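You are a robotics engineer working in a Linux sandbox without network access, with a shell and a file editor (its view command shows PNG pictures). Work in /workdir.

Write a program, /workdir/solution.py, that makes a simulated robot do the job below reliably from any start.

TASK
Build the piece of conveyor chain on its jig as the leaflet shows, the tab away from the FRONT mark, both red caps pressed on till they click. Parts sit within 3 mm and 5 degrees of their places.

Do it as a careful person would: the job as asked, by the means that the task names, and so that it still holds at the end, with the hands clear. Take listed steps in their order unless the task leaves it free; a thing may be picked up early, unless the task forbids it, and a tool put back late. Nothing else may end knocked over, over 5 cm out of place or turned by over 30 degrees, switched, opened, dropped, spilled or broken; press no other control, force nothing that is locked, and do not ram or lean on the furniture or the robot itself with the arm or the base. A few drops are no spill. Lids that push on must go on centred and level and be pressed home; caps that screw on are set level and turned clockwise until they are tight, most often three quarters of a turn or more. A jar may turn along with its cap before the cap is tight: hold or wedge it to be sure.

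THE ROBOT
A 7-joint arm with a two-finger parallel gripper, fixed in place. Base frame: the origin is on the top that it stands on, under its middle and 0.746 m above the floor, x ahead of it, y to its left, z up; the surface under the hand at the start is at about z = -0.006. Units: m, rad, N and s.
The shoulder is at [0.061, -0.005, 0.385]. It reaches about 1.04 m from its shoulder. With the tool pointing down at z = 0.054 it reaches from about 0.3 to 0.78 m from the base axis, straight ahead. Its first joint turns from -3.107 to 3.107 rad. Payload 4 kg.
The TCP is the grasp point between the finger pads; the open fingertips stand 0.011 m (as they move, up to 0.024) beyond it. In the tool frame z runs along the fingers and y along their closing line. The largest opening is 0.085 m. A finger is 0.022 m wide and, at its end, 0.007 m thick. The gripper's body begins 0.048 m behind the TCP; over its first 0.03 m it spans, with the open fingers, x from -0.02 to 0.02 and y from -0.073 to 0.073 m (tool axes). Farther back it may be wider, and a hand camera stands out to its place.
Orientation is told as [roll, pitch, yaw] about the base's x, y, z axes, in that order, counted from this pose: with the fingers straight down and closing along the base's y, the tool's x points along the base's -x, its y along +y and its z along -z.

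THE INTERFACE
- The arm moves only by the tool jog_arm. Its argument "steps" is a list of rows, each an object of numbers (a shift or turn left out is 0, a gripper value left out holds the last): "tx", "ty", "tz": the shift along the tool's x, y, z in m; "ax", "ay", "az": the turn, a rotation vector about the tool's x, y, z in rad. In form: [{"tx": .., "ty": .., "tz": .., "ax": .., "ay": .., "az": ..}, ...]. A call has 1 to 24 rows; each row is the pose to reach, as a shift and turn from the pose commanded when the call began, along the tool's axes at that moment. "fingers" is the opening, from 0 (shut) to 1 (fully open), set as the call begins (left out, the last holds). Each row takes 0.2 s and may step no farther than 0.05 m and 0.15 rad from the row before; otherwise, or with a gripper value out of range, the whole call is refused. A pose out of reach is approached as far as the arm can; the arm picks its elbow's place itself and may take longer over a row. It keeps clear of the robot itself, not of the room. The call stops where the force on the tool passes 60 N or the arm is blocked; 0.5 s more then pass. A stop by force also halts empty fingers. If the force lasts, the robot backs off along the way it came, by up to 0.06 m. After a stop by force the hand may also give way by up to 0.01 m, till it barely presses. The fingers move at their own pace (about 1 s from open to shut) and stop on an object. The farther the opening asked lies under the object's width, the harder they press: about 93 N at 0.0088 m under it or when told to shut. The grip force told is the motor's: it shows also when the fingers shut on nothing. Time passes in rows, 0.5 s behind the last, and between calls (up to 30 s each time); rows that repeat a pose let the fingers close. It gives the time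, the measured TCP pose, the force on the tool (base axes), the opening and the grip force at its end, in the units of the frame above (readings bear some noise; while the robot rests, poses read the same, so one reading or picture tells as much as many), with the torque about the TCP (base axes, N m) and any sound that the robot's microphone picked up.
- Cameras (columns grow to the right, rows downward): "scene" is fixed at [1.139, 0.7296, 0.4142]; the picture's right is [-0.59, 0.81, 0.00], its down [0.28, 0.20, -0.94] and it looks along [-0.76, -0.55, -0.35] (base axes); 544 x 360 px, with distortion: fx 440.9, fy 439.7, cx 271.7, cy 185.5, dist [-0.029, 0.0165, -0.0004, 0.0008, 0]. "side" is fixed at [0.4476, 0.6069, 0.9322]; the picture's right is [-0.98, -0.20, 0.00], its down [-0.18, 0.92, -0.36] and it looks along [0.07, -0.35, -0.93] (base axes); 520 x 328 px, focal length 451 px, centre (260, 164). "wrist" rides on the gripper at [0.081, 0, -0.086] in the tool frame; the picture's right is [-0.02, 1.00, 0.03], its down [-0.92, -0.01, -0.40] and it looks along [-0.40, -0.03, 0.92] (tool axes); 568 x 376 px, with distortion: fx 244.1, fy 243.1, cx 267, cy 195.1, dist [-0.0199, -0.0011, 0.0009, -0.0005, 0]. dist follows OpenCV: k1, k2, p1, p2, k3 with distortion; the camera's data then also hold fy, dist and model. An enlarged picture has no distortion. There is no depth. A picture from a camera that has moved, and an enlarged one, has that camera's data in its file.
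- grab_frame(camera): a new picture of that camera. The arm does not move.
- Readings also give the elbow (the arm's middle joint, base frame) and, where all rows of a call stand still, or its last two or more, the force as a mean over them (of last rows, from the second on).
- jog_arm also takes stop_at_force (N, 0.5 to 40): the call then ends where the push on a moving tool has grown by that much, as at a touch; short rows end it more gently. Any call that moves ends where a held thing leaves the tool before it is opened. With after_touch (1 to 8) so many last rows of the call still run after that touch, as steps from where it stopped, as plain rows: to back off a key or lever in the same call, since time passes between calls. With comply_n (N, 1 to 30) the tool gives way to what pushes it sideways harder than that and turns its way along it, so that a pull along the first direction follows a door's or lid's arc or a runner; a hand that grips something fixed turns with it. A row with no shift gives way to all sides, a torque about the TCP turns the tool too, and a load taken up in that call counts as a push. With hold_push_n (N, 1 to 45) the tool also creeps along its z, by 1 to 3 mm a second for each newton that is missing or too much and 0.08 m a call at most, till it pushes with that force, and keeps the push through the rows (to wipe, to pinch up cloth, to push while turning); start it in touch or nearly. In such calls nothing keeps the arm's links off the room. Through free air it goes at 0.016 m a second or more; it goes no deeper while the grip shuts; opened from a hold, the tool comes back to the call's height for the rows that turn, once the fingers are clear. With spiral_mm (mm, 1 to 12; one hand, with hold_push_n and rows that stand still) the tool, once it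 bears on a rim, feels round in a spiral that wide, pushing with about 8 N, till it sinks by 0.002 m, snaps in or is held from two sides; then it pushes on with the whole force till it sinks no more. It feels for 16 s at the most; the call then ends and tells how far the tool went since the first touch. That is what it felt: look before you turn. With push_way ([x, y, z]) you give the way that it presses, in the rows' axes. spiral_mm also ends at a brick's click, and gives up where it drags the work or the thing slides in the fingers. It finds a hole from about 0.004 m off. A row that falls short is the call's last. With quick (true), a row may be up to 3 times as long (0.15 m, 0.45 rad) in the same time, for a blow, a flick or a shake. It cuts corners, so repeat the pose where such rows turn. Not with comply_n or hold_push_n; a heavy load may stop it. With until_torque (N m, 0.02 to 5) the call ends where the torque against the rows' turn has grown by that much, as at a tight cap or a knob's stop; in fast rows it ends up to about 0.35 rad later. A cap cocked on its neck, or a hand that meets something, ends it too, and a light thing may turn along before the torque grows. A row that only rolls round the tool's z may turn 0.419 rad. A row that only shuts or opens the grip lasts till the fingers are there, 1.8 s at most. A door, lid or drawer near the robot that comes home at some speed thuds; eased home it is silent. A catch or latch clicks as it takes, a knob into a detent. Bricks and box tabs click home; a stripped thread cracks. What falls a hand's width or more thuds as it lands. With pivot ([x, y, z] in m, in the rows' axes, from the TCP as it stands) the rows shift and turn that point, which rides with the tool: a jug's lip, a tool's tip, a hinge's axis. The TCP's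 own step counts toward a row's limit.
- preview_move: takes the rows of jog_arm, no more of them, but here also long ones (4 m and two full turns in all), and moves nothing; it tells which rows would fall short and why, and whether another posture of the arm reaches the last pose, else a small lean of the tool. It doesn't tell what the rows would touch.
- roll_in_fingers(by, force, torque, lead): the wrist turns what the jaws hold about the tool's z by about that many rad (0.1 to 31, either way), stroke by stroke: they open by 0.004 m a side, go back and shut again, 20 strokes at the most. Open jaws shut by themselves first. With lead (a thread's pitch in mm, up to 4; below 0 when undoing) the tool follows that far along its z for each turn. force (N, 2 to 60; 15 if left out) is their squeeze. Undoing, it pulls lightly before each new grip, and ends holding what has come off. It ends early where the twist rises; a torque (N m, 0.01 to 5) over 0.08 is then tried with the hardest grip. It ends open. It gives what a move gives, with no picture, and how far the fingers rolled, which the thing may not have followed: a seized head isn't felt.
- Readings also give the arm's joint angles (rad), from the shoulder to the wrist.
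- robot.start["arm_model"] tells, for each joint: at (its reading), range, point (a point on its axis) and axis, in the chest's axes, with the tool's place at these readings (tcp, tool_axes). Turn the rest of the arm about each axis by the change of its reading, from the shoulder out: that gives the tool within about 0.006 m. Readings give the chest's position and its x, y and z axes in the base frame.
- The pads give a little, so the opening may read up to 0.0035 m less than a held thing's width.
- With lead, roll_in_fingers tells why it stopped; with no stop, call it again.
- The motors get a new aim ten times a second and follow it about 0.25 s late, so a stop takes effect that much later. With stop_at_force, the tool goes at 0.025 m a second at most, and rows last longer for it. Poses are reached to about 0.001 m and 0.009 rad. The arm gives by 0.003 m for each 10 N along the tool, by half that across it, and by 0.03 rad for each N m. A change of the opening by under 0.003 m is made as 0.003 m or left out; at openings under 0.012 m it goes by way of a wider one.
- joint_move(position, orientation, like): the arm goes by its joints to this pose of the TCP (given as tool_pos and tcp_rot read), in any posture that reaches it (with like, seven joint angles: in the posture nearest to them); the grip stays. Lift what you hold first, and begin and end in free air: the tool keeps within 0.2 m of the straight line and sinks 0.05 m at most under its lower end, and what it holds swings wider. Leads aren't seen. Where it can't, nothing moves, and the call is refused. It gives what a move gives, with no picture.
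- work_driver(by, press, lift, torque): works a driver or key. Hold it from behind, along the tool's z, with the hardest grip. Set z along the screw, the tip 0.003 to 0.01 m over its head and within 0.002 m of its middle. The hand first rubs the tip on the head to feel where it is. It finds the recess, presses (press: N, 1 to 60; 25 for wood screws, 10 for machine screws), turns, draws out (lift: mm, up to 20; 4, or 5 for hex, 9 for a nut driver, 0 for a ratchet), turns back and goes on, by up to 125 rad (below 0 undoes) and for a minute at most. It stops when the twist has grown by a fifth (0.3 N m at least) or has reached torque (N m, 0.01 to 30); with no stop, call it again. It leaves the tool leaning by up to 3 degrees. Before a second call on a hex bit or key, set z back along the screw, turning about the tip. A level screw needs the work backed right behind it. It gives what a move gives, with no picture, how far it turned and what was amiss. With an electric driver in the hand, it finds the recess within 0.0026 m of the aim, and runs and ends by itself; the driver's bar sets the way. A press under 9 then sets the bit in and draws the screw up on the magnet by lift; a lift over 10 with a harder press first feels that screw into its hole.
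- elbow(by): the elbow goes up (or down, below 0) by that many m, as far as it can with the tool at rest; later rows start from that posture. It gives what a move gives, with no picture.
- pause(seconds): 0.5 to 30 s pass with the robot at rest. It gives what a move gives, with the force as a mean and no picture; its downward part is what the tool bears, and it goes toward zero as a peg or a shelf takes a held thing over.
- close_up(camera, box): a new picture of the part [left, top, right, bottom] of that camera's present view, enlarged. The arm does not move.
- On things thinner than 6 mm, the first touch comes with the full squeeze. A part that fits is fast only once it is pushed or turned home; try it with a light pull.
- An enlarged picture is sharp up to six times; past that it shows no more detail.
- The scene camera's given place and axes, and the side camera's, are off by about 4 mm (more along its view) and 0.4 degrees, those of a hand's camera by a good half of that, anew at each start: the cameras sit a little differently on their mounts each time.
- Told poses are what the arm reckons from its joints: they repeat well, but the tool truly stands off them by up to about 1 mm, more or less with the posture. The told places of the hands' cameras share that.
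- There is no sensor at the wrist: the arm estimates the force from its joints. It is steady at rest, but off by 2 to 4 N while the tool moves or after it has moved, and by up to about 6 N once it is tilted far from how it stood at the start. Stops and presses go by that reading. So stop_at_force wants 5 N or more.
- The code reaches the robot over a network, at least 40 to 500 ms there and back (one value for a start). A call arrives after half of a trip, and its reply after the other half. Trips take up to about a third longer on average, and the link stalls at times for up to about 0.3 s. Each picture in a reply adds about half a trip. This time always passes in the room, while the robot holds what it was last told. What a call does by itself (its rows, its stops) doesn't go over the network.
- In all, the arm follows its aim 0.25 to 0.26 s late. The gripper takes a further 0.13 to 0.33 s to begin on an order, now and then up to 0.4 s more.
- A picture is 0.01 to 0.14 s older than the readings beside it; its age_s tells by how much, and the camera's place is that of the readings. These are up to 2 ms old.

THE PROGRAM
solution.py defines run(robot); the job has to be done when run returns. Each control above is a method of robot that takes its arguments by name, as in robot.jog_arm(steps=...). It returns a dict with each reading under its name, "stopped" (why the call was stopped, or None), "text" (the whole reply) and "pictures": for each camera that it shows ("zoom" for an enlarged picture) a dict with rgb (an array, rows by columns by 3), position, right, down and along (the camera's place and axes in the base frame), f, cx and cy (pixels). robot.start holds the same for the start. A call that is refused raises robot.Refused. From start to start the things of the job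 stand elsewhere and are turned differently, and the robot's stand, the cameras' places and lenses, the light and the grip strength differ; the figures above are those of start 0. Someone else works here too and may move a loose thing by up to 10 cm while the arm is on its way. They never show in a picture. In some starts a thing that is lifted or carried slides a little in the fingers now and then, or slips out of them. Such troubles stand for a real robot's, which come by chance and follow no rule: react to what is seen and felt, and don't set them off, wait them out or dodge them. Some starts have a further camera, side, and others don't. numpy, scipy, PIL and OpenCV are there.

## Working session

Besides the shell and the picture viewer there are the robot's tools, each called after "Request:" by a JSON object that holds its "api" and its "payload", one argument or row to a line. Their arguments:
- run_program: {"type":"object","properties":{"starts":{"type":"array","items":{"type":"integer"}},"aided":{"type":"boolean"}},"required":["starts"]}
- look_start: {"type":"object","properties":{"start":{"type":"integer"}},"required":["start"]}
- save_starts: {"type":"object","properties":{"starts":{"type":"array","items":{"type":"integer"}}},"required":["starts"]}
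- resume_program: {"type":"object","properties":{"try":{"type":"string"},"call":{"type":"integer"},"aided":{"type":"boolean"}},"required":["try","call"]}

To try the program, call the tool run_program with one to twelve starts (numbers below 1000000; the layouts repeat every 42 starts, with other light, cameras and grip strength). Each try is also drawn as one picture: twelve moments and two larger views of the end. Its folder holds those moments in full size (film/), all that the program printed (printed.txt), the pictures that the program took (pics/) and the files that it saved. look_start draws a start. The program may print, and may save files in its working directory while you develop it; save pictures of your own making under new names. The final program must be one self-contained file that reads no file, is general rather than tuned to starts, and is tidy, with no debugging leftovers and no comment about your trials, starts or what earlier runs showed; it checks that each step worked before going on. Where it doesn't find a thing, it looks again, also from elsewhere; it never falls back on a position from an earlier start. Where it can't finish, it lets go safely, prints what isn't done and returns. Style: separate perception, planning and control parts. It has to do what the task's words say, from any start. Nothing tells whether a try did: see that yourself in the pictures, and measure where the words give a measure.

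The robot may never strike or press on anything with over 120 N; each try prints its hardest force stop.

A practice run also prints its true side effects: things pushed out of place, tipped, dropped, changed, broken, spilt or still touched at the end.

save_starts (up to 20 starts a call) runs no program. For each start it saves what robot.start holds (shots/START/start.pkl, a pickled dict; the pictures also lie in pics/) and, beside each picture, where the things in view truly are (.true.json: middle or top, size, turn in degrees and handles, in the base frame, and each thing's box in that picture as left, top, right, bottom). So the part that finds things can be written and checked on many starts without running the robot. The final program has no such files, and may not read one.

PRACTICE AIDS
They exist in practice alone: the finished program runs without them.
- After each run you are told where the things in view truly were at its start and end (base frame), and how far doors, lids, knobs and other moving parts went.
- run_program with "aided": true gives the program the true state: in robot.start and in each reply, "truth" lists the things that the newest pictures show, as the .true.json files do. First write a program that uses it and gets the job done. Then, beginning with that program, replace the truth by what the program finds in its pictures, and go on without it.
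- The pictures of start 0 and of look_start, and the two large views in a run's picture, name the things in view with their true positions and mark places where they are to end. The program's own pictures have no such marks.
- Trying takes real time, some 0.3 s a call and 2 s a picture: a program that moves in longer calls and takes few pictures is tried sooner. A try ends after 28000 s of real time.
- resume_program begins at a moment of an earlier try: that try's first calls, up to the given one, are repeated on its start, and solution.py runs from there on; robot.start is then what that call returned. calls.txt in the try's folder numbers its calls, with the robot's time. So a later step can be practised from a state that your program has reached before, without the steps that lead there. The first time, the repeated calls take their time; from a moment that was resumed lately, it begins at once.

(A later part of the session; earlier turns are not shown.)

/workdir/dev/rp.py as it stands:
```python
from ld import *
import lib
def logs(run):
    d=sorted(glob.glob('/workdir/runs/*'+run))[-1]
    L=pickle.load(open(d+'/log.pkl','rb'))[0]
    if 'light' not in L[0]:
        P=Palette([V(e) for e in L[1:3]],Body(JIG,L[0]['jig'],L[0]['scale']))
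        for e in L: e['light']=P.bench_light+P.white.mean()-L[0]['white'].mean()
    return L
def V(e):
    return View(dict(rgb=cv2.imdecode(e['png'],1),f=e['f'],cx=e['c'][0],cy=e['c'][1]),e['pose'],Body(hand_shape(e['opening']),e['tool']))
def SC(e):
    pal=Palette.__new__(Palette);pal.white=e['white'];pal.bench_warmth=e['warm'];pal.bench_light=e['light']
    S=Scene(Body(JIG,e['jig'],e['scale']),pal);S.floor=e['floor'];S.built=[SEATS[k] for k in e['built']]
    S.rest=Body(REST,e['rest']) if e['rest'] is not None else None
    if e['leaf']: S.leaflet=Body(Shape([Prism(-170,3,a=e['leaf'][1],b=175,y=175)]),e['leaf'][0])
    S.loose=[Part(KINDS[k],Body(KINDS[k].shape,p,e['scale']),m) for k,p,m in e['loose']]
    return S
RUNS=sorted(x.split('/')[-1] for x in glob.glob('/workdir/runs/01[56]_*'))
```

```bash
cd /workdir && cat src/40_parts.py src/50_reach.py
```

```text
# =============================================================================
# Perception: finding things
# =============================================================================


class Palette:
    """Tells colours apart under the present light, against the white of the jig's label."""

    def __init__(self, views, jig):
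        label = jig.to_world(grid(np.linspace(-24, 24, 30), np.linspace(-6, 6, 8) + JIG_LABEL.y, [JIG_LABEL.z1]))
        around = jig.to_world(grid(np.linspace(-150, 150, 30), (-110, -90, -70, 70, 90, 110), [0]))
        self.white = np.percentile(self._tones(views, label), 75, axis=0)
        bench = np.median(self._tones(views, around), axis=0) - self.white
        self.bench_warmth, self.bench_light = min(bench[0] - bench[1], -0.1), bench.mean()

    @staticmethod
    def _tones(views, points):
        return np.vstack([sample(view.tones, view.project(points)[None])[0][view.sees(points)] for view in views])

    def masks(self, view):
        tones = view.tones - self.white.astype(np.float32)
        warmth, blueness, light = tones[..., 0] - tones[..., 1], tones[..., 2] - tones[..., 1], tones.mean(2)
        not_green = warmth > self.bench_warmth * 0.45
        grey = not_green & (warmth < 0.12) & (blueness > -0.1)
        return {"red": warmth > 0.33,
                "yellow": not_green & (warmth < 0.33) & (warmth - blueness > 0.2),
                "wood": (warmth > 0.06) & (warmth < 0.5) & (warmth - blueness > 0.15),
                "black": grey & (light < -0.4) | (light < self.bench_light - 0.35) & (warmth < 0.12),
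                "steel": grey & (light > -1.0),
                "paper": grey & (light > -0.4)}


@dataclass(eq=False)
class Part:
    """A part as it was last seen, and how well the picture bore it out.

    If it seemed propped up on something, `flat` is where it would be if it lay squarely after all.
    """
    kind: Kind
    body: Body
    merit: float = 0.0
    flat: Body = None


def best_of(parts):
    return max(parts, key=lambda part: part.merit)


def colour_agreement(view, masks, body, covers=()):
    """The share of the body's visible faces that have their colour, in the worst of its colours."""
    points, colours = body.shape.skin
    world = body.to_world(points)
    seen = ~body.shape.hides(points, body.to_drawing(view.eye)) & view.sees(world, covers)
    columns, rows = np.round(view.project(world)).astype(int).T
    shares = [masks[colour][rows[which], columns[which]].mean()
              for colour in set(colours) if (which := seen & (colours == colour)).sum() > 3]
    return min(shares, default=0.5)


def resting(shape, scale, roll):
    """The shape lying with that roll on a level top, its middle over the origin."""
    body = Body(shape, make_pose(axes=turn(x=roll * DEG)), scale)
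    low, high = body.corners.min(0), body.corners.max(0)
    return body.at(shifted(body.pose, *-(low + high)[:2] / 2, -low[2]))


def middle_of(body):
    return body.to_world((body.shape.corners.min(0) + body.shape.corners.max(0)) / 2)


def end_for_end(body):
    """The body turned over about its x, in the same room."""
    return body.at(body.pose @ make_pose((0, 0, body.shape.corners[:, 2].max() * MM * body.scale), turn(x=np.pi)))


def rough_poses(view, masks, kind, model, spots, yaws, covers):
    """Tries the model at all spots and yaws. Gives the best try in each patch, best first."""
    coarse = view.reduced(SEARCH_STEP / view.pixel_size(spots.mean(0)) / 1.5)
    fitting = np.any([masks[colour] for colour in set(kind.shape.skin[1])], axis=0).astype(np.float32)
    patches = np.unique(np.floor(spots[:, :2] / 0.036), axis=0, return_inverse=True)[1].ravel()
    tries = []
    for patch in range(patches.max() + 1):
        here = spots[patches == patch]
        middle, best = here.mean(0), (0.0, None)
        for yaw in yaws:
            body = model.at(level_pose(middle, yaw) @ model.pose)
            skin = body.to_world(kind.shape.skin[0][::3])
            colour = sample(fitting, view.project(skin[:, None] + here - middle)).mean(0)
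            likely = colour > 0.45
            if not likely.any():
                continue
            points, tangents = body.shape.visible_edges(body.to_drawing(view.eye))
            thin = slice(None, None, 1 + len(points) // 120)
            world, tangents = body.to_world(points[thin]), tangents[thin] @ body.pose[:3, :3].T
            seen = view.sees(world, covers)
            if seen.mean() < 0.4:
                continue
            shifts = here[likely] - middle
            contrast = coarse.contrast(coarse.project(world[seen, None] + shifts),
                                       view.edge_normals(world[seen], tangents[seen])[1])
            scores = boldness(contrast).mean(0) * (1 + colour[likely]) / 2
            if scores.max() > best[0]:
                best = scores.max(), body.at(shifted(body.pose, *shifts[scores.argmax()]))
        if best[0] > 0.42:
            tries.append(best)
    bodies = [body for _, body in sorted(tries, key=lambda entry: -entry[0])]
    return [body for k, body in enumerate(bodies)
            if all(norm(body.position - better.position) > 0.008 for better in bodies[:k])]


def shows_wrong_end(view, cap):
    """Is a dark bore to be seen where the cap's shut end should be, or none at its open end?"""
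    facing = unit(view.eye - middle_of(cap)) @ cap.pose[:3, 2]
    height = CAP.corners[:, 2].max() * (facing > 0)
    inner, outer = (cap.to_world(Prism(height, height, r).rim(True)[0]) for r in (3.0, 5.6))
    if abs(facing) < 0.3 or view.sees(outer).mean() < 0.8:
        return False
    middle, rim = (np.median(sample(view.tones, view.project(ring)[None])[..., 0]) for ring in (inner, outer))
    return (rim - middle > 0.17) == (facing > 0)


def merit_of(view, masks, body, covers=()):
    """How well the picture bears the body out, from 0 to 1."""
    merit = edge_support(view, body, covers) * min(1.0, 0.3 + colour_agreement(view, masks, body, covers) * 1.2)
    return 0.65 * merit if body.shape is CAP and shows_wrong_end(view, body) else merit


GOOD_MERIT, SURE_MERIT, ASKEW_PENALTY = 0.6, 0.72, 0.1


def fit_part(view, masks, guess, covers, earlier=()):
    """The part near the guess: lying squarely or, if that fits much better, propped up on something."""
    yaw = 8 if guess.kind.period or tilt_of(guess.body.pose) > 0.5 else 0

    def settled(start, reaches):
        body = fit_edges([view], start, freedom(4, 4, 0.6, yaw=yaw), reaches, covers, make_pose(middle_of(start)))
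        return Part(guess.kind, body, merit_of(view, masks, body, covers))

    part = settled(guess.flat or guess.body, (3, 2, 1, 0.6))
    if part.merit < 0.8:
        shifts, scores = slide_search(view, part.body, 0.005, 0.0008, covers)
        part = best_of([part, settled(part.body.at(shifted(part.body.pose, *shifts[scores.argmax()])), (1.2, 0.6))])
    if part.merit > 0.88:
        return part
    start = guess.body if guess.flat else part.body
    askew = fit_edges([*earlier, view], start, freedom(6, 6, 10, 12, 12, yaw), (4, 3, 2.5, 2, 1.5), covers)
    askew = fit_edges([view], askew, freedom(2, 2, 2, 4, 4, yaw), (1, 0.6), covers)
    return best_of([part, Part(guess.kind, askew, merit_of(view, masks, askew, covers) - ASKEW_PENALTY, part.body)])


def coloured_spots(view, mask, spots, small_only):
    """The spots with some of the mask's colour about them, leaving out wide areas of it if asked."""
    if not len(spots):
        return spots
    width = int(np.clip(0.048 / view.pixel_size(spots.mean(0)), 4, 120))
    mask = mask.astype(np.uint8)
    if small_only:
        mask -= cv2.morphologyEx(mask, cv2.MORPH_OPEN, np.ones((width, width), np.uint8))
    density = cv2.blur(mask.astype(np.float32), (width // 2, width // 2))
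    columns, rows = np.clip(view.project(spots + (0, 0, 0.008)), 0, view.size - 1).astype(int).T
    return spots[density[rows, columns] > 0.12]


SEARCH_STEP = 0.003


def find_parts(view, masks, kind, scale, spots, covers, rolls):
    """The parts of one kind that rest on any of the spots, with any of the rolls."""
    found = []
    for roll in rolls if len(spots) else ():
        period = kind.period if roll % 180 == 0 else 2 * np.pi
        yaws = np.arange(0, max(period, 0.01), 7.5 * DEG if kind.period else 15 * DEG)
        guesses = rough_poses(view, masks, kind, resting(kind.shape, scale, roll), spots, yaws, covers)
        found += [fit_part(view, masks, Part(kind, guess), covers) for guess in guesses[:10]]
    return [part for part in found if part.merit > GOOD_MERIT and view.sees(part.body.corners, covers).mean() > 0.5]


def all_turns(kind):
    """Axes for a part of the kind that cover, coarsely, every way that it can be turned."""
    step = 22.5 * DEG
    for tilt in np.arange(5 if kind.two_sided else 9) * step:
        ways = max(1, round(kind.period * np.sin(tilt) / step))
        period = 2 * np.pi if np.sin(tilt) > 0.1 else max(kind.period, 0.01)
        for way, yaw in product(range(ways), np.arange(0, period, 10 * DEG if kind.period else 15 * DEG)):
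            yield turn(z=yaw) @ turn(x=tilt) @ turn(z=kind.period * way / ways)


def strewn_poses(view, masks, free, kind, scale, middles):
    """Tries the part, turned every way, at all the middles. Gives the tries with the most edge of their own."""
    centre = middles.mean(0)
    coarse = view.reduced(SEARCH_STEP / view.pixel_size(centre) / 1.5)
    fitting = np.any([masks[colour] for colour in set(kind.shape.skin[1])], axis=0).astype(np.float32)
    skin = kind.shape.skin[0][::1 + len(kind.shape.skin[0]) // 14]
    tries = []
    for axes in all_turns(kind):
        body = Body(kind.shape, make_pose(axes=axes), scale)
        body = body.at(shifted(body.pose, *centre - middle_of(body)))
        colour = sample(fitting, view.project(body.to_world(skin)[:, None] + middles - centre)).mean(0)
        shifts = middles[colour > 0.6] - centre
        if not len(shifts):
            continue
        points, tangents = body.shape.visible_edges(body.to_drawing(view.eye))
        thin = slice(None, None, 1 + len(points) // 70)
        world = body.to_world(points[thin])
        _, normals = view.edge_normals(world, tangents[thin] @ axes.T)
        places = world[:, None] + shifts
        own = sample(free, view.project(places))
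        weights = boldness(coarse.contrast(coarse.project(places), normals)) * (0.55 + 0.45 * own)
        scores = two_way_count(normals, weights) / max(two_way_count(normals, np.ones(len(world))), 0.8 * len(world))
        for _ in range(3):
            best = shifts[scores.argmax()]
            tries.append((scores.max(), body.at(shifted(body.pose, *best))))
            scores[norm(np.cross(shifts - best, unit(centre + best - view.eye)), axis=1) < 0.012] = 0
    kept = []
    for _, body in sorted(tries, key=lambda entry: -entry[0])[:400]:
        if sum(norm((middle_of(other) - middle_of(body))[:2]) < 0.012 for other in kept) < 8 and len(kept) < 32:
            kept.append(body)
    return kept


def fit_strewn(views, guess, covers):
    """Refines a guess from the first picture: the others give its distance, and all together its pose."""
    body = fit_edges(views[:1], guess, freedom(5, 5, 8, 12, 12, 8), (4, 3, 2), covers, make_pose(middle_of(guess)))
    shifts = np.arange(-0.03, 0.03, 0.002)[:, None] * unit(middle_of(body) - views[0].eye)
    scores = sum(edge_scores(view, body, shifts, 0.002, covers) for view in views)
    body = body.at(shifted(body.pose, *shifts[scores.argmax()]))
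    spread = freedom(6, 6, 10, 15, 15, 15)
    return fit_edges(views, body, spread, (3, 2, 1.5, 1, 0.6), covers, make_pose(middle_of(body)))


def slid_poses(view, guess, pads):
    """The likeliest ways for a held body to have slid and swung between the pads."""
    shifts = grid(np.arange(-12, 13), [0], np.arange(-8, 25)) * MM @ pads[:3, :3].T
    tries = []
    for swing, spin in product(np.arange(-36, 37, 4) * DEG, (0, -4 * DEG, 4 * DEG)):
        body = varied(guess, np.array([0, 0, 0, 0, swing, spin, 0]), pads)
        scores = edge_scores(view, body, shifts, MM)
        tries.append((scores.max(), body.at(shifted(body.pose, *shifts[scores.argmax()]))))
    return [body for _, body in sorted(tries, key=lambda entry: -entry[0])[:12]]


def distinct(parts):
    """Of the finds that claim the same room, only the best. A bush link also passes for a bare plate."""
    kept = []
    for part in sorted(parts, key=lambda part: -part.merit - 0.15 * (part.kind is BUSH_LINKS)):
        if all(np.mean(other.body.distance(part.body.corners) < 0.003) < 0.2
               and norm((middle_of(other.body) - middle_of(part.body))[:2]) > 0.014 for other in kept):
            kept.append(part)
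    return kept


def largest_blob(mask, closing):
    mask = cv2.morphologyEx(mask.astype(np.uint8), cv2.MORPH_OPEN, np.ones((3, 3), np.uint8))
    mask = cv2.morphologyEx(mask, cv2.MORPH_CLOSE, np.ones((closing, closing), np.uint8))
    labels, _ = ndimage.label(mask)
    sizes = np.bincount(labels.ravel(), minlength=2)[1:]
    return np.argwhere(labels == sizes.argmax() + 1)[:, ::-1].astype(float)


def find_rest(view, masks, height, known=None):
    """The wooden rest of the inner plates. Where the picture shows too little of it, the known one."""
    pixels = largest_blob(masks["wood"], 1)
    if not len(pixels):
        return known
    middle = view.on_plane(pixels, height + REST_BOARD * MM).mean(0)
    if len(pixels) * view.pixel_size(middle) ** 2 < 0.005:
        return known
    steps = np.arange(-0.09, 0.09, 0.006)
    spots = grid(steps, steps, [0.0]) + middle
    board = grid(np.linspace(-47, 47, 9), np.linspace(-90, 90, 17), [0.0]) * MM
    yaws, wood = np.arange(0, np.pi, 5 * DEG), masks["wood"].astype(np.float32)
    shares = np.array([sample(wood, view.project((board @ turn(z=yaw).T)[:, None] + spots)).mean(0) for yaw in yaws])
    if shares.max() < 0.5:
        return known
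    yaw, spot = np.unravel_index(shares.argmax(), shares.shape)
    guess = Body(REST, level_pose(spots[spot] - (0, 0, REST_BOARD * MM), yaws[yaw]))
    rest = fit_edges([view], guess, freedom(10, 10, yaw=8), (8, 6, 4, 3, 2, 1))
    agrees = known is not None and np.median(known.distance(rest.corners[view.sees(rest.corners)])) < 0.003
    return known if agrees and view.sees(rest.corners).mean() < 0.7 else rest


LEAFLET_SLANT = 60 * DEG


def find_leaflet(views, palette, jig):
    """The leaflet as a board that leans away from the jig, from its lower edge. Or None."""
    sheets = []
    for view in views:
        paper = palette.masks(view)["paper"].copy()
        paper[paper] = view.sees(view.on_plane(np.argwhere(paper)[:, ::-1], jig.position[2]), [jig, STAND])
        pixels = largest_blob(paper, 5)
        if len(pixels) * view.pixel_size(jig.position) ** 2 > 0.003:
            sheets.append(view.on_plane(pixels[::3], jig.position[2]) - jig.position)
    if not sheets:
        return None
    paper = np.vstack(sheets)
    yaws = np.arange(0, 2 * np.pi, DEG)
    gaps = [np.percentile(paper @ turn(z=yaw)[:, 1], 0.5) for yaw in yaws]
    axes, gap = turn(z=yaws[np.argmax(gaps)]), max(gaps)
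    foot = paper[paper @ axes[:, 1] < gap + 0.025] @ axes[:, 0]
    if gap < 0.08 or np.ptp(foot) > 0.8:
        return None
    half = np.ptp(foot) / 2 / MM + 5
    origin = jig.position + axes @ ((foot.min() + foot.max()) / 2, gap, 0)
    board = Shape([Prism(-170, 3, a=half, b=175, y=175)])
    return Body(board, make_pose(origin, axes @ turn(x=LEAFLET_SLANT)))


# =============================================================================
# Planning
# =============================================================================


def tool_axes(yaw, lean=(0.0, 0.0)):
    """Fingers down, turned by the yaw, then leaned by a level rotation vector."""
    return turn(*lean) @ turn(z=yaw) @ TOOL_DOWN


def yaw_and_lean(tool):
    lean = turn_between((0, 0, -1), tool[:3, 2])
    return yaw_of(turn(*-lean) @ tool[:3, :3] @ TOOL_DOWN), lean[:2]


class Reach:
    """What the arm can reach with its elbow up, from the lengths of its links."""

    def __init__(self, start):
        model = start["arm_model"]
        joints = np.array(model["point"])
        self.shoulder = joints[1] + start["chest position"]
        self.upper_arm, self.forearm = norm(joints[3] - joints[1]), norm(joints[5] - joints[3])
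        self.hand = norm(model["tcp"] - joints[5])

    def wrist(self, tool):
        return tool[:3, 3] - self.hand * tool[:3, 2]

    def azimuth(self, point):
        return np.arctan2(point[1] - self.shoulder[1], point[0] - self.shoulder[0])

    def twist(self, tool):
        """About the last joint's angle: 0 with the camera on the side away from the robot."""
        return wrap(np.pi + yaw_and_lean(tool)[0] - self.azimuth(self.wrist(tool)))

    def elbow(self, tool):
        """Where the elbow is at its highest."""
        span = self.wrist(tool) - self.shoulder
        length, way = norm(span), unit(span)
        cosine = min((length ** 2 + self.upper_arm ** 2 - self.forearm ** 2) / (2 * length * self.upper_arm), 1)
        return self.shoulder + self.upper_arm * (cosine * way + np.sqrt(1 - cosine ** 2) * unit((0, 0, 1) - way[2] * way))

    def strain(self, tool):
        """0 for an easy pose, 1 at the edge of what the arm can do, infinite beyond."""
        wrist, twist = self.wrist(tool), abs(self.twist(tool))
        length, longest = norm(wrist - self.shoulder), self.upper_arm + self.forearm
        if not 0.26 < length < longest - 0.007 or unit(wrist - self.elbow(tool)) @ tool[:3, 2] < np.cos(1.9):
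            return np.inf
        return max(0.0, (length - longest + 0.032) / 0.025, (0.30 - length) / 0.04, twist - 2.3, 10 * (twist - 2.8))


def viewpoints(reach, mount, target, distance, yaws, slant=12 * DEG):
    """Reachable tool poses that aim the hand camera at the target, the easiest first.

    The line of sight is slanted that far from the tool's z, toward the fingers.
    """
    in_tool = mount[:3, 3] + distance * np.array([-np.sin(slant), 0, np.cos(slant)])
    outward = turn(z=reach.azimuth(target))[:2, :2] @ (0, -1)
    ranked = []
    for order, yaw in enumerate(yaws):
        for lean in np.arange(-40, 61, 5) * DEG:
            axes = tool_axes(yaw, lean * outward)
            tool = make_pose(target - axes @ in_tool, axes)
            ranked.append((abs(lean) + 0.2 * reach.strain(tool) + 0.03 * order, tool))
    return [tool for cost, tool in sorted(ranked, key=lambda entry: entry[0]) if np.isfinite(cost)]
```

```bash
cd /workdir && cat src/60_plan.py src/70_arm.py; cat dev/drop.py dev/trace.py
```

```text
class Room:
    """The bench and the things on it, as obstacles."""

    def __init__(self, scene, without=None):
        self.floor = scene.floor
        self.things = [(body, body.corners) for body in scene.bodies(without)]
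        self.boxes = np.array([(corners.min(0) - 0.025, corners.max(0) + 0.025) for _, corners in self.things])

    def clears(self, body, gap=0.2 * MM):
        points = body.corners
        low, high = points.min(0), points.max(0)
        if low[2] < self.floor + gap:
            return False
        for k in np.flatnonzero(np.all((self.boxes[:, 0] < high) & (self.boxes[:, 1] > low), axis=1)):
            near = points[np.all((points > self.boxes[k, 0]) & (points < self.boxes[k, 1]), axis=1)]
            thing, corners = self.things[k]
            if len(near) and (thing.distance(near).min() < gap or body.distance(corners).min() < gap):
                return False
        return True


def plan_view_pose(room, reach, mount, target, distance, yaws):
    """The easiest pose, clear of everything, from which the hand camera sees the target. Or None."""
    hand = hand_envelope(FULL_OPENING, 0.0)
    for tool in viewpoints(reach, mount, target, distance, yaws):
        if room.clears(Body(hand, tool), 0.02) and not STAND.hides(target[None], (tool @ mount)[:3, 3], 15)[0]:
            return tool
    return None


def plan_route(room, path, start, goal, load):
    """Poses to pass, as low as the load (bodies in the tool frame) gets over everything."""
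    for level in min(start[2, 3], goal[2, 3]) + np.array([0, 0.02, 0.04, 0.06, 0.08, 0.11, 0.15, 0.22, 0.3]):
        first, last = (shifted(pose, z=max(level - pose[2, 3], 0)) for pose in (start, goal))
        if all(room.clears(body.at(pose @ body.pose), 0.008) for pose in path(first, last, 0.012) for body in load):
            break
    return [first] * int(level > start[2, 3]) + [last] * int(level > goal[2, 3]) + [goal]


@dataclass
class Grasp:
    """The tool's pose for a pick, and the pose that the part will then have in the tool frame."""
    tool: np.ndarray
    held: np.ndarray
    width: float
    opening: float
    square: bool


APPROACH = 0.04
LEANS = np.array([0] + [side * lean for lean in (5, 10, 15, 20, 25, 31, 37, 45, 53, 61) for side in (-1, 1)]) * DEG
MARGIN_COSTS = {4 * MM: 0.0, 2 * MM: 0.35, 0.8 * MM: 1.0}
SKEWS = [(roll * DEG, spin * DEG) for roll, spin in product((0, -7, 7, -13, 13), (0, -12, 12, -24, 24))]


def opening_for(width, margin):
    return float(np.clip(round(width + 2 * margin + 0.005, 3), 0.013, FULL_OPENING))


def lean_of(tool):
    return np.pi - tilt_of(tool)


def approaches(part, grip, skews):
    """Tool axes for the grip, each with its closing direction on the part and its angle to that."""
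    if grip.closing:
        ways = [side * np.array(grip.closing) for side in (-1, 1)]
    else:
        ways = [turn(z=angle) @ ALONG for angle in np.arange(0, 360, 15) * DEG]
    for closing in ways @ part.body.pose[:3, :3].T:
        if abs(closing[2]) < 0.75:
            down = unit((0, 0, -1) + closing[2] * closing)
            square = np.c_[np.cross(closing, down), closing, down]
            for (roll, spin), lean in product(skews if grip.closing else skews[:1], LEANS):
                yield turn(z=spin) @ square @ turn(x=roll) @ turn(y=lean), closing, np.hypot(roll, spin)


def bites(line, across, axes, offset):
    """Tool poses that put the grip's line between the pads, deepest first, and how poor a hold each gives.

    The poses are those of the fingertips, and `across` spans the part from pad to pad.
    """
    origin = line.mean(0) + offset * axes[:, 0]
    sides = np.array([(line + side * across - origin) @ axes for side in (-0.5, 0.5)])
    depths = np.sort(np.where(np.abs(sides[..., 0]) < 0.0102, sides[..., 2], np.inf), axis=1).max(0)
    depths = depths[np.isfinite(depths)]
    spacing = norm(line[1] - line[0])
    least, plenty = (min(int(length / spacing), len(line) - 1) for length in (0.005, 0.016))
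    if len(depths) <= least:
        return []
    return [(make_pose(origin + depth * axes[:, 2], axes), 1 - min(np.sum(depths < depth - 0.9 * MM) / plenty, 1))
            for depth in np.linspace(depths[-1] + 3 * MM, depths[least] + MM, 9)]


def rough_grasps(reach, part, skews, near, shunned):
    """Families of grasps that differ only in depth, each with its cost before obstacles are counted."""
    upright = part.body.pose[:3, 2]
    for grip in part.kind.grips:
        line = part.body.to_world(np.linspace(grip.start, grip.end, 23))
        width = grip.width * MM * part.body.scale
        for axes, closing, skew in approaches(part, grip, skews):
            tool = make_pose(line.mean(0) - 0.015 * axes[:, 2], axes)
            facing = -axes[:, 2] @ upright
            cost = (grip.rank + reach.strain(tool) + 0.6 * lean_of(tool) + 4 * skew
                    + 1.2 * np.arccos(np.clip(abs(facing) if part.kind.two_sided else facing, -1, 1))
                    + 0.04 * abs(reach.twist(tool) - reach.twist(near))
                    + sum(angle_between(tool, other) < 25 * DEG for other in shunned))
            if np.isfinite(cost):
                for offset, (margin, extra) in product((0, -5 * MM, 5 * MM), MARGIN_COSTS.items()):
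                    yield cost + extra + 30 * abs(offset), line, closing * width, axes, offset, margin, skew


def plan_grasp(scene, reach, part, target, near, shunned=(), skews=SKEWS[:1]):
    """The best grasp on the part from which it can go to the target (None: anywhere). Or None."""
    room, whole_room = Room(scene, without=part), Room(scene)

    def grasp_at(tips, line, across, margin, skew):
        width = norm(across)
        spanned = width / np.cos(skew) + 0.022 * np.tan(skew)
        tool, opening = tips @ make_pose((0, 0, -fingertip_depth(width))), opening_for(spanned, margin)
        hand = hand_envelope(opening, margin, round(spanned + 0.002, 3))
        if not all(whole_room.clears(Body(hand, tool @ make_pose((0, 0, -back)))) for back in (0, APPROACH / 2)):
            return None
        middle = make_pose(line.mean(0))
        squaring = middle @ make_pose(axes=turn(*turn_between(unit(across), tool[:3, 1]))) @ inv(middle)
        held = inv(tool) @ squaring @ part.body.pose
        if target is not None and plan_release(room, reach, part.kind, target, held, width, tool) is None:
            return None
        return Grasp(tool, held, width, opening, skew == 0)

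    best, least = None, np.inf
    families = sorted(rough_grasps(reach, part, skews, near, shunned), key=lambda family: family[0])
    for cost, line, across, axes, offset, margin, skew in families[:4000]:
        if cost >= least:
            break
        options = [bite for bite in bites(line, across, axes, offset) if cost + bite[1] < least]
        if options and grasp_at(options[-1][0], line, across, margin, skew):
            for tips, shortfall in options:
                if grasp := grasp_at(tips, line, across, margin, skew):
                    best, least = grasp, cost + shortfall
                    break
    return best


def like_poses(kind, body):
    """All the poses in which a part of the kind fills the same room as the body."""
    poses = [body.pose @ level_pose((0, 0, 0), spin) for spin in np.arange(0, 6.28, kind.period or 30 * DEG)]
    return poses + [end_for_end(body.at(pose)).pose for pose in poses if kind.two_sided]


def plan_release(room, reach, kind, target, held, width, near):
    """The part's pose on the target and the opening to let go with, where the hand fits best. Or None."""
    options = []
    for pose in like_poses(kind, target):
        tool = pose @ inv(held)
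        if lean_of(tool) < 63 * DEG and np.isfinite(strain := reach.strain(tool)):
            cost = strain + 0.04 * abs(reach.twist(tool) - reach.twist(near))
            options += [(cost + extra, pose, tool, margin) for margin, extra in ((2 * MM, 0.0), (0.8 * MM, 0.6))]
    for _, pose, tool, margin in sorted(options, key=lambda option: option[0]):
        opening = opening_for(width, margin)
        if room.clears(Body(hand_envelope(opening, margin, round(width, 3)), tool)):
            return pose, opening
    return None


def plan_laying_down(scene, reach, kind, held, width, near):
    """A tool pose that sets the held body on a free patch beside the jig, as near upright as can be. Or None."""
    room, opening = Room(scene), opening_for(width, 2 * MM)
    hand = hand_envelope(opening, 0.0, round(width, 3))
    spots = scene.jig.to_world(grid(np.arange(-240, 241, 15), np.arange(-135, 106, 15), [0]))
    free = np.min([body.distance(spots + (0, 0, 0.005)) for body in scene.bodies()], axis=0)
    awkward = np.abs(norm(spots[:, :2] - reach.shoulder[:2], axis=1) - 0.48)
    spot = spots[np.argmax(np.minimum(free, 0.075) - 0.12 * awkward)]
    options = []
    for yaw, lean in product(np.arange(0, 360, 15) * DEG, LEANS):
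        tool = make_pose(axes=tool_axes(yaw) @ turn(y=lean))
        part = held.at(tool @ held.pose)
        underside, lowest = part.corners[:, 2].min(), Body(hand, tool).corners[:, 2].min() - 0.3 * MM
        tool = shifted(tool, *spot - (*middle_of(part)[:2], min(underside, lowest)))
        tilt = min(tilt_of(part.pose), np.pi - tilt_of(part.pose)) if kind.two_sided else tilt_of(part.pose)
        options.append((2 * tilt + 0.3 * abs(lean) + 60 * max(underside - lowest, 0) + reach.strain(tool)
                        + 0.04 * abs(reach.twist(tool) - reach.twist(near)), tool))
    return next((tool for cost, tool in sorted(options, key=lambda option: option[0])
                 if np.isfinite(cost) and room.clears(Body(hand, shifted(tool, z=0.006)), 0.004)), None)


def plan_drag(scene, reach, part, shunned):
    """A pose that sets the shut fingertips on the part, and the shift that drags it into the open. Or None."""
    room, hand = Room(scene, without=part), hand_envelope(0.0, MM)
    others, points, middle = scene.bodies(without=part), part.body.corners + (0, 0, 0.003), middle_of(part.body)

    def gaps(shift):
        return np.min([other.distance(points + shift) for other in others], axis=0)

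    def merit(shift):
        remote = max(norm(middle + shift - reach.shoulder) - 0.8, 0)
        return np.minimum(gaps(shift + (0, 0, 0.01)), 0.03).mean() - remote

    shifts = [turn(z=angle) @ (0.035, 0, 0) for angle in np.arange(0, 360, 20) * DEG]
    least = min(gaps(0).min(), 0) - MM
    shifts = [shift for shift in shifts if all(gaps(shift * share).min() > least for share in np.linspace(0.1, 1, 7))]
    touches = part.body.to_world(np.vstack([part.body.shape.skin[0], [part.body.to_drawing(middle)]]))
    for shift in sorted(shifts, key=merit, reverse=True)[:5]:
        tools = [make_pose(touch, tool_axes(yaw, lean * unit(np.cross((0, 0, 1), shift))[:2]))
                 for touch, yaw, lean in product(touches, np.arange(0, 360, 30) * DEG, (0, 15 * DEG, 35 * DEG))]
        costs = [60 * norm((tool[:3, 3] - middle)[:2]) + lean_of(tool) + reach.strain(tool)
                 + sum(angle_between(tool, other) < 25 * DEG for other in shunned) for tool in tools]
        for k in np.argsort(costs)[:min(np.isfinite(costs).sum(), 600)]:
            lowest = tools[k] @ make_pose((0, 0, -fingertip_depth(0)))
            descent = (Body(hand, shifted(lowest, z=z)) for z in np.arange(0.05, -0.002, -0.002))
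            touching = next((body for body in descent if gap_between(body, part.body) < 0), None)
            if touching and all(room.clears(touching.at(shifted(touching.pose, *shift * share)), MM)
                                for share in (0, 0.3, 0.6, 1)):
                return touching.pose, shift
    return None

# =============================================================================
# Control: the arm
# =============================================================================


class Trouble(Exception):
    """A step did not work out, but may if it is tried again."""


class Missing(Exception):
    """The job can't go on."""


class Arm:
    """Moves, grips and takes pictures, all in base-frame poses.

    Rows count from the commanded pose, which the robot doesn't tell. `aim` follows it by
    dead reckoning, and is drawn toward the measured pose after each move through free air.
    """

    ROW_KEYS = ("tx", "ty", "tz", "ax", "ay", "az")
    MAX_ROWS = 24
    STIFFNESS = 2500.0

    def __init__(self, robot):
        self.robot = robot
        self.reading = robot.start
        self.reach = Reach(robot.start)
        self.lens = robot.start["pictures"]["wrist"]
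        self.mount = inv(self.pose) @ camera_pose(self.lens)
        self.aim = self.pose
        self.aim_weight = 3
        self.idle_force = np.zeros(3)
        self.clicked = False

    @property
    def pose(self):
        axes = Rotation.from_euler("xyz", self.reading["tcp_rot"]).as_matrix()
        return make_pose(self.reading["tool_pos"], axes @ TOOL_DOWN)

    @property
    def opening(self):
        return self.reading["opening"]

    @property
    def force(self):
        """The force on the tool beyond what it last read in free air."""
        return self.reading["contact_force"] - self.idle_force

    def jog(self, poses, **options):
        """One call through the poses. Tells whether it ran to its end."""
        steps = [inv(self.aim) @ pose for pose in poses]
        rows = [dict(zip(self.ROW_KEYS, np.r_[s[:3, 3], turn_vector(s[:3, :3])].tolist())) for s in steps]
        self.reading = self.robot.jog_arm(steps=rows, **options)
        text = self.reading["text"]
        self.clicked |= any(sound in text.partition("heard:")[2].split("\n")[0] for sound in ("click", "snap"))
        way, lag = unit(poses[-1][:3, 3] - self.aim[:3, 3]), self.pose[:3, 3] - poses[-1][:3, 3]
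        if "on the row's line" in text and norm(np.cross(lag, way)) < 0.003:
            self.aim = shifted(poses[-1], *way * (lag @ way))
        elif self.reading["stopped"] or "short" in text or norm(lag) > 0.035:
            self.aim, self.aim_weight = self.pose, 0
        elif "hold_push_n" in options:
            self.aim, self.aim_weight = shifted(self.pose, z=-self.force[2] / self.STIFFNESS), 0
        else:
            self.aim = poses[-1]
            return True
        return False

    def path(self, start, goal, stride=0.04):
        """Poses along the straight line, eased at both ends, turning the way that the wrist allows."""
        (yaw0, lean0), (yaw1, lean1) = yaw_and_lean(start), yaw_and_lean(goal)
        joints = self.reading["joint angles"]
        wound = joints[6] + joints[4] * np.cos(joints[5])
        twist = wound + wrap(self.reach.twist(start) - wound)
        sweep = wrap(self.reach.azimuth(self.reach.wrist(goal)) - self.reach.azimuth(self.reach.wrist(start)))
        spin = wrap(yaw1 - yaw0)
        overwound = twist + spin - sweep
        if abs(overwound) > np.pi + 0.1 and abs(spin) + abs(sweep) > 0.3:
            spin -= 2 * np.pi * np.sign(overwound)
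        shift = goal[:3, 3] - start[:3, 3]
        count = max(1, int(np.ceil(max(norm(shift) / stride, (abs(spin) + norm(lean1 - lean0)) / 0.14))))
        paces = np.ones(count) if count < 2 else np.r_[0.3, 0.7, np.ones(count - 2), 0.7, 0.3]
        return [make_pose(start[:3, 3] + s * shift, tool_axes(yaw0 + s * spin, lean0 + s * (lean1 - lean0)))
                for s in np.cumsum(paces) / paces.sum()]

    def move(self, goal, stride=0.04, **options):
        """Goes straight to the goal. Tells whether it got there unhindered."""
        far = norm(goal[:3, 3] - self.pose[:3, 3]) > 0.02 and norm(self.force) < 12
        poses = self.path(self.aim, goal, stride) + [goal] * 2
        for first in range(0, len(poses), self.MAX_ROWS):
            if not self.jog(poses[first:first + self.MAX_ROWS], **options):
                return False
        if far and not options:
            self.idle_force = np.array(self.reading["contact_force"])
            self.aim_weight = min(self.aim_weight + 1, 10)
            error = inv(self.aim) @ self.pose
            self.aim = self.aim @ make_pose(error[:3, 3] / self.aim_weight,
                                            turn(*turn_vector(error[:3, :3]) / self.aim_weight))
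        return True

    def settle(self):
        self.jog([self.aim] * 3)

    def push(self, goal, force):
        """Goes slowly toward the goal till it meets that much force. Gives how far short it ends."""
        way = unit(goal[:3, 3] - self.aim[:3, 3])
        for _ in range(3):
            before = self.pose[:3, 3]
            if self.move(goal, 0.003, stop_at_force=force) or (self.pose[:3, 3] - before) @ way < 0.001:
                break
            if abs(self.force @ way) > force:
                break
        return (goal[:3, 3] - self.pose[:3, 3]) @ way

    def feel_round(self, force):
        """Bears down and circles till what is held sinks in."""
        self.jog([self.aim] * 4, hold_push_n=force, spiral_mm=3, push_way=(-self.aim[2, :3]).tolist())

    def press_till_click(self):
        """Presses straight down, harder step by step. Tells whether a click came."""
        for _ in range(12):
            if self.clicked or self.force[2] > 44 or not self.jog([shifted(self.aim, z=-0.003)] * 3):
                break
        self.ease_off()
        return self.clicked

    def ease_off(self):
        """Takes the push off what the tool bears on."""
        self.move(shifted(self.aim, z=max(self.pose[2, 3] - self.aim[2, 3] - 0.5 * MM, 0)), 0.005)

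    def raise_elbow(self):
        sag = self.reach.elbow(self.pose)[2] - self.reading["elbow"][2]
        if sag > 0.02:
            self.reading = self.robot.elbow(by=float(min(sag, 0.15)))

    def set_opening(self, opening):
        if abs(opening - self.opening) > 0.0015:
            self.jog([self.aim] * 2, fingers=float(np.clip(opening / FULL_OPENING, 0, 1)))

    def close_on(self, width):
        self.jog([self.aim] * 4, fingers=max(width - 0.009, 0) / FULL_OPENING)

    def grips(self, width):
        """Do the shut fingers stand on something about that wide?"""
        return self.opening > max(width - 0.005, 0.0003)

    def look(self, points=None, margin=0.0):
        """A picture from the hand camera, enlarged to the points and a margin round them."""
        frame = View(self.lens, self.pose @ self.mount)
        low, high = np.zeros(2), frame.size
        if points is not None:
            flat = np.clip((frame.project(points) - frame.centre) / frame.focal, -1.6, 1.6)
            squared = (flat ** 2).sum(1, keepdims=True)
            pixels = flat * (1 + self.lens.get("dist", [0])[0] * squared) * frame.focal + frame.centre
            extent = np.ptp(pixels, axis=0) + 2 * margin / frame.pixel_size(points.mean(0))
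            extent = frame.size * np.clip((extent / frame.size).max(), 1 / 6, 1)
            low = np.clip((pixels.min(0) + pixels.max(0) - extent) / 2, 0, frame.size - extent)
            high = low + extent
        picture = self.robot.close_up(camera="wrist", box=[int(v) for v in (*low, *high)])["pictures"]["zoom"]
        return View(picture, self.pose @ self.mount, Body(hand_shape(self.opening), self.pose))



# ---------------- dev: drops on purpose ----------------
_PDROP,_PJIG=0.55,0.5
@_wrap(Builder,'hover')
def _(old,self,seat):
    arm=self.arm;rng=_ST.setdefault('rng',np.random.default_rng(int(abs(self.scene.jig.position[0])*1e6)))
    done=_ST.setdefault('dropped',[])
    if seat in done or rng.random()>_PDROP:
        done.append(seat);return old(self,seat)
    done.append(seat);tr=self.travel
    def travel(goal):
        del self.travel
        load=[Body(hand_envelope(round(arm.opening,3),0.0),np.eye(4)),self.hold.body]
        R=[arm.aim]+plan_route(Room(self.scene),arm.path,arm.aim,goal,load)
        k=int(np.argmax([norm((b-a)[:2,3]) for a,b in zip(R,R[1:])]))
        for p in R[1:k+1]: arm.move(p)
        P=arm.path(R[k],R[k+1],.004);L=norm((R[k+1]-R[k])[:2,3])
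        f=1-rng.uniform(0,.05)/L if rng.random()<_PJIG else rng.random()
        arm.move(P[int(np.clip(f,0,.999)*len(P))])
        w=unit(np.r_[(R[k+1]-R[k])[:2,3],0])*rng.uniform(0,.008)
        _say('  DROP at',self.scene.jig.to_drawing(middle_of(self.hold.body.at(arm.aim@self.hold.body.pose))).round().tolist())
        arm.jog([shifted(arm.aim,*w*i) for i in (1,2,3)],fingers=min(1,(self.hold.width+.008)/FULL_OPENING))
        arm.settle();self.hold=None;raise Trouble('dropped '+seat.kind.name+' on purpose')
    self.travel=travel
    try: return old(self,seat)
    finally: self.__dict__.pop('travel',None)
_QUIET=True


# ---------------- dev tracing ----------------
import pickle as _pk, time as _tm, traceback as _tb
_LOG=[];_IMS=[];_T=[];_ST={}
def _say(*a):
    _T.append(' '.join(str(x) for x in a))
def _crop(v,b,covers=(),size=300,label=''):
    e=expected_edges(v,b,covers);m=match_edges(v,b,e,.4*MM);ok=np.abs(m.errors(b))<max(1,.25*MM/v.pixel_size(b.position))
    u=v.project(b.corners);u=np.clip(u,0,v.size);c=(u.min(0)+u.max(0))/2;h=max(np.ptp(u,axis=0).max()*.6,10);k=size/2/h
    im=cv2.warpAffine(v.rgb[:,:,::-1],np.array([[k,0,size/2-k*c[0]],[0,k,size/2-k*c[1]]]),(size,size),flags=cv2.INTER_CUBIC)
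    for P,col in ((e[0],(0,0,255)),(m.points[ok],(255,255,0))):
        for p in v.project(b.to_world(P)): cv2.circle(im,tuple(int(a) for a in np.round(((p-c)*k+size/2)*8)),7,col,-1,cv2.LINE_AA,3)
    cv2.putText(im,'%d %s'%(len(_IMS),label),(2,12),0,.42,(255,255,255),1);_IMS.append(cv2.imencode('.jpg',im)[1]);return '#%d'%(len(_IMS)-1)
def _d(a,b,fr=None):
    R=np.eye(3) if fr is None else fr[:3,:3]
    return '%s %s'%(((middle_of(b)-middle_of(a))@R/MM).round(1).tolist(),(turn_vector(b.pose[:3,:3]@a.pose[:3,:3].T)@R/DEG).round(1).tolist())
def _keep(what,v,scene,**k):
    _LOG.append(dict(what=what,n=len(_IMS),png=cv2.imencode('.png',v.rgb)[1],f=v.focal[0],c=v.centre+.5,pose=v.pose,tool=v.hand.pose,opening=v.opening,jig=scene.jig.pose,scale=scene.jig.scale,floor=scene.floor,
      built=[SEATS.index(s) for s in scene.built],white=scene.palette.white,warm=scene.palette.bench_warmth,light=scene.palette.bench_light,rest=scene.rest and scene.rest.pose,leaf=scene.leaflet and (scene.leaflet.pose,scene.leaflet.shape.solids[0].a),
      loose=[(KINDS.index(p.kind),p.body.pose,p.merit) for p in scene.loose],**k))
def _wrap(cls,name):
    def deco(f):
        old=getattr(cls,name);setattr(cls,name,lambda self,*a,**k:f(old,self,*a,**k))
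    return deco
@_wrap(Arm,'look')
def _(old,self,*a,**k):
    v=old(self,*a,**k);v.opening=self.opening;return v
@_wrap(Arm,'jog')
def _(old,self,poses,**k):
    ok=old(self,poses,**k);r=self.reading;_ST['calls']=_ST.get('calls',0)+1;_ST['t']=r['t']
    snd=[x for x in r['text'].split('\n') if 'sound' in x or 'heard' in x or 'click' in x or 'thud' in x]
    if not ok or snd or _ST.get('v') or norm(self.force)>12:
        _say('    jog t=%.0f'%r['t'],{a:b for a,b in k.items() if a!='push_way'},'lag',((self.pose-poses[-1])[:3,3]/MM).round(1).tolist(),'F',self.force.round().tolist(),'open %.1f'%(self.opening/MM),(r['stopped'] or '')[:70],snd or '',r['text'][:160] if 'short' in r['text'] else '')
    return ok
@_wrap(Scene,'update')
def _(old,self,v,c,hx,hy,fallen=None):
    _keep('update',v,self,args=(c,hx,hy,fallen and KINDS.index(fallen)));t=_tm.time();old(self,v,c,hx,hy,fallen)
    im=v.rgb[:,:,::-1].copy()
    for b in [p.body for p in self.loose]+[self.rest]*(self.rest is not None):
        for u in v.project(b.to_world(expected_edges(v,b)[0][::3])): cv2.circle(im,tuple(int(a) for a in np.round(u*8)),6,(255,255,0),-1,cv2.LINE_AA,3)
    cv2.putText(im,'%d'%len(_IMS),(2,22),0,.8,(255,255,255),2);_IMS.append(cv2.imencode('.jpg',im)[1])
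    _say('  update #%d %.0fs'%(len(_IMS)-1,_tm.time()-t),fallen.name if fallen else '',' '.join('%s%.2f'%(p.kind.name[0],p.merit)+('t%d'%(tilt_of(p.body.pose)/DEG))*int(tilt_of(p.body.pose)>.01) for p in sorted(self.loose,key=lambda p:KINDS.index(p.kind))))
@_wrap(Scene,'refit_part')
def _(old,self,v,part,e):
    _keep('part',v,self,kind=KINDS.index(part.kind),guess=part.body.pose);r=old(self,v,part,e);_say('  pregrasp',_crop(v,r.body,label='pre'),'%.2f'%r.merit,_d(part.body,r.body));return r
@_wrap(Scene,'refit_jig')
def _(old,self,v,h=()):
    _keep('jig',v,self,hiding=[([k.shape for k in KINDS].index(b.shape),b.pose) for b in h]);a=self.jig;old(self,v,h);c=self.assembly()[1:]+list(h);_say('  jig',_crop(v,self.jig,c,label='jig'),'%.2f'%edge_support(v,self.jig,c),_d(_ST.setdefault('jig',a),self.jig))
@_wrap(Scene,'fit_held')
def _(old,self,v,kind,g,*a,**k):
    _keep('held',v,self,kind=KINDS.index(kind),guess=g.pose);r=old(self,v,kind,g,*a,**k);_say('  held',_crop(v,r.body,label='held'),*a,*k.values(),'%.2f'%r.merit,_d(g,r.body,v.hand.pose));return r
@_wrap(Scene,'fit_seated')
def _(old,self,v,seat):
    _keep('seated',v,self,seat=SEATS.index(seat));r=old(self,v,seat);_say('  seated',_crop(v,r.body,self.assembly(seat),label='seated'),'%.2f'%r.merit,_d(self.seated(seat),r.body,self.jig.pose));return r
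@_wrap(Builder,'pick')
def _(old,self,part,g):
    _say('  grasp at',g.tool[:3,3].round(3).tolist(),'lean %.0f twist %.1f w %.1f open %.0f'%(lean_of(g.tool)/DEG,self.arm.reach.twist(g.tool),g.width/MM,g.opening/MM),'held',(g.held[:3,3]/MM).round(1).tolist(),'' if g.square else 'SKEW');r=old(self,part,g);_say('  opening %.1f'%(self.arm.opening/MM));return r
@_wrap(Builder,'insert')
def _(old,self,*a):
    try: old(self,*a);_say('  in',((self.arm.pose-a[1])[:3,3]/MM).round(1).tolist())
    finally: _ST['v']=0
@_wrap(Builder,'lay_down')
def _(old,self):
    _say('  LAY DOWN');print('lay down',self.hold.kind.name);return old(self)
@_wrap(Builder,'recover')
def _(old,self):
    _say('  RECOVER',_tb.format_exc().strip().split('\n')[-1]);return old(self)
@_wrap(Builder,'install')
def _(old,self,seat):
    _say('== %s %d  t=%.0f real %.0f'%(seat.kind.name,seat.x,self.arm.reading['t'],_tm.time()-_ST['t0']))
    if SEATS.index(seat)>=_LIMIT: raise Missing('limit')
    return old(self,seat)
_LIMIT=99
_cal=calibrate
def calibrate(views,mount,jig):
    P=[v.hand.pose for v in views];r=_cal(views,mount,jig);_say('cal scale %.3f sup %.2f slack'%(r[1].scale,r[2]),[((v.pose-p@r[0])[:3,3]/MM).round(1).tolist() for v,p in zip(views,P)]);return r
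_run=run
def run(robot):
    _ST.clear();_ST['t0']=_tm.time();_LOG.clear();_IMS.clear();_T.clear()
    try: _run(robot)
    except Exception: print(_tb.format_exc()[-900:])
    finally:
        _pk.dump((_LOG,_IMS),open('log.pkl','wb'));open('trace.txt','w').write('\n'.join(_T)+'\n');print('real %.0f s'%(_tm.time()-_ST['t0']))
@_wrap(Scene,'add_strewn')
def _(old,self,V,kind,c,h):
    for v in V: _keep('strewn',v,self,args=(KINDS.index(kind),c,h))
    t=_tm.time();old(self,V,kind,c,h)
    _say('  strewn log%d %.0fs'%(len(_LOG)-3,_tm.time()-t),[(_crop(V[0],p.body,self.assembly(),label='strewn'),'%.2f t%d'%(p.merit,tilt_of(p.body.pose)/DEG),self.jig.to_drawing(middle_of(p.body)).round().tolist()) for p in self.loose if p.kind is kind and norm((p.body.position-c)[:2])<h*1.5])
def print(*a):
    import builtins
    s=' '.join(map(str,a))
    if _QUIET and s.startswith(('Trying again','lay down')): return
    builtins.print(s)
_QUIET=False
@_wrap(Builder,'drag')
def _(old,self,part):
    _say('  NUDGE');_ST['v']=1;old(self,part);_ST['v']=0
```

```bash
cd /workdir && cat dev/ed.py dev/summ.py dev/c12.py; ls runs | tail -30; python3 dev/summ.py 018 | cut -c1-220 | head -70
```

```text
import glob
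def sub(f,a,b):
    f=glob.glob(f'/workdir/src/{f}*')[0] if '/' not in f else f
    s=open(f).read();assert a in s,(f,a);open(f,'w').write(s.replace(a,b))
def between(f,a,b,new):
    f=glob.glob(f'/workdir/src/{f}*')[0] if '/' not in f else f
    s=open(f).read();i=s.index(a);j=s.index(b,i+1) if b else len(s);open(f,'w').write(s[:i]+new+s[j:])
import glob,re,sys,itertools
for f in sorted(glob.glob('/workdir/runs/'+sys.argv[1]+'*/trace.txt')):
    print('##',f.split('/')[-2]);blocks=re.split(r'^== ',open(f).read(),flags=re.M)[1:]
    for b in blocks:
        L=b.split('\n');out=[]
        if 'RECOVER' not in b and 'LAY DOWN' not in b: continue
        for l in L[1:]:
            l=l.strip()
            if l.startswith('DROP'): out.append('DROP'+l[8:].replace('.0','').replace(' ',''))
            elif l.startswith('RECOVER') and 'purpose' not in l: out.append('!'+re.sub(r'the |bush link|pin link|roller|inner plate|tab plate|cap|fingers','',l.split(': ',1)[1]).strip()[:14])
            elif l.startswith('pregrasp'): pre=l.split()[1]
            elif l.startswith('grasp'): out.append('g'+re.search(r'lean (\d+)',l)[1]+'s'*('SKEW' in l)+pre)
            elif l.startswith('LAY'): out.append('lay')
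            elif l.startswith('NUDGE'): out.append('nudge')
            elif l.startswith('strewn'): out.append('3v')
            elif l.startswith('in '): out.append('in')
        out=[k+('x%d'%n if (n:=len(list(g)))>1 else '') for k,g in itertools.groupby(out)]
        print(' ',L[0].split('  ')[0],':',' '.join(out[:22]),'...'*(len(out)>22))
# replays what followed each drop till the part is known for sure
from rp import *
import re,sys
cv2.setNumThreads(1)
for d in sorted(glob.glob('/workdir/runs/'+sys.argv[1]+'*'))[int(sys.argv[2])::2]:
    run=d.split('/')[-1];L=logs(run);T=open(d+'/trace.txt').read()
    for n in re.findall(r'(?:on purpose|slipped out of the fingers)\n(?:    jog.*\n)*  update #(\d+)',T):
        i=i0=[k for k,e in enumerate(L) if e['n']==int(n) and e['what']=='update'][0];S=SC(L[i]);kind=KINDS[L[i]['args'][3]];out=[];before=[middle_of(p.body) for p in S.loose]
        while L[i]['what'] in('update','strewn') and len(out)<4:
            e=L[i]
            if e['what']=='update': c,hx,hy,f=e['args'];S.update(V(e),c,hx,hy,kind);i+=1
            else: S.add_strewn([V(x) for x in L[i:i+3]],kind,*e['args'][1:]);i+=3
            new=[p for p in S.loose if all(norm(middle_of(p.body)-b)>.005 for b in before)]
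            out.append(e['what'][0]+':'+','.join('%s%.2ft%d'%(p.kind.name[0],p.merit,tilt_of(p.body.pose)/DEG) for p in new))
            if not S.lacks(kind) or i>=len(L): break
        print(run,'L%d'%i0,kind.name,*out,'LACKS'*int(S.lacks(kind)),[S.jig.to_drawing(middle_of(p.body)).round().astype(int).tolist() for p in new],flush=True)
016_start1
016_start10
016_start11
016_start12
016_start15
016_start16
016_start18
016_start3
016_start4
016_start6
016_start7
016_start8
017_start13
017_start17
017_start19
017_start42
017_start43
017_start44
017_start45
017_start46
017_start8
017_start9
018_start13
018_start17
018_start19
018_start42
018_start43
018_start44
018_start8
018_start9
## 018_start13
  bush link 50 : g0#17 DROP[-100,92,87] 3vx4 
## 018_start17
  bush link 50 : g25#17 DROP[7,14,98] 3v !is no longer w 3v !can't get atx14 
## 018_start19
  bush link -50 : g0#11 DROP[-205,-74,62] g0#15 in 
  bush link 50 : g0#21 DROP[39,-5,100] 3vx9 g15#44 lay !is no longer w 3vx9 !is no longer w 3vx20 
## 018_start42
  pin link 0 : !is no longer w g0#8 DROP[-8,0,90] 3vx3 g20#18 lay 3v g25#23 in 
  bush link -50 : g0#29 DROP[-64,-5,100] 3vx4 g10#46 in 
## 018_start43
  roller -75 : g0#23 DROP[-75,-0,96] 3vx4 g0#42 in 
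  roller -25 : 3vx3 g0#61 DROP[51,-80,80] 3vx5 g0#82 in 
  roller 25 : g10#92 DROP[25,0,96] 3vx2 g0#99 in 
  inner plate 50 : g0#125 DROP[50,0,88] 3v g0#131 in 
  cap -25 : g0#143 DROP[-22,-7,101] 3vx2 g5#150 lay g61#154 in 
  cap 25 : g5#160 DROP[20,-6,101] 3v g10#169 lay 3v g18#174 lay g0#179 lay 3vx4 g37#192 !arm did not ge lay g10#197 lay !is no longer wx2 3vx2 g0#210 lay !is no longer w 3vx2 ...
## 018_start44
  bush link -50 : g0#12 DROP[-41,7,101] 3v g14#18 in 
  bush link 50 : !is no longer w g15#27 in 
  roller -25 : g0#39 DROP[-29,-51,96] g0#43 in 
  roller 75 : g20#55 !can't be made  lay g0#60 in 
  inner plate 50 : g15#73 DROP[61,-3,86] 3vx3 g17#83 in 
  tab plate 0 : g0#89 DROP[12,-1,98] g0#93 in 
## 018_start8
  bush link -50 : g0#11 DROP[-77,15,93] !is no longer w g0#18 in 
  roller -75 : g0#31 DROP[-7,-52,84] g0#35 in 
  roller -25 : g0#41 !slipped out of g34#45 in 
  roller 25 : g0#52 DROP[56,69,83] 3v g24#57 in 
  roller 75 : g0#63 DROP[90,-35,76] g0#67 in 
  inner plate -50 : g0#73 DROP[-27,-5,87] !can't get atx15 
## 018_start9
  pin link 0 : g5#5 DROP[-4,-1,89] 3vx3 g0#16 in 
  bush link 50 : g0#28 DROP[-16,10,98] 3vx4 !is no longer w 3vx6 g5#72 lay g0#77 in 
  roller -25 : g0#93 DROP[-25,-0,96] 3v g1#99 in 
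  tab plate 0 : g0#129 DROP[11,0,96] g0#133 in 
  cap 25 : g0#145 DROP[-65,-175,36] g31#149 lay g0#153 in 
```

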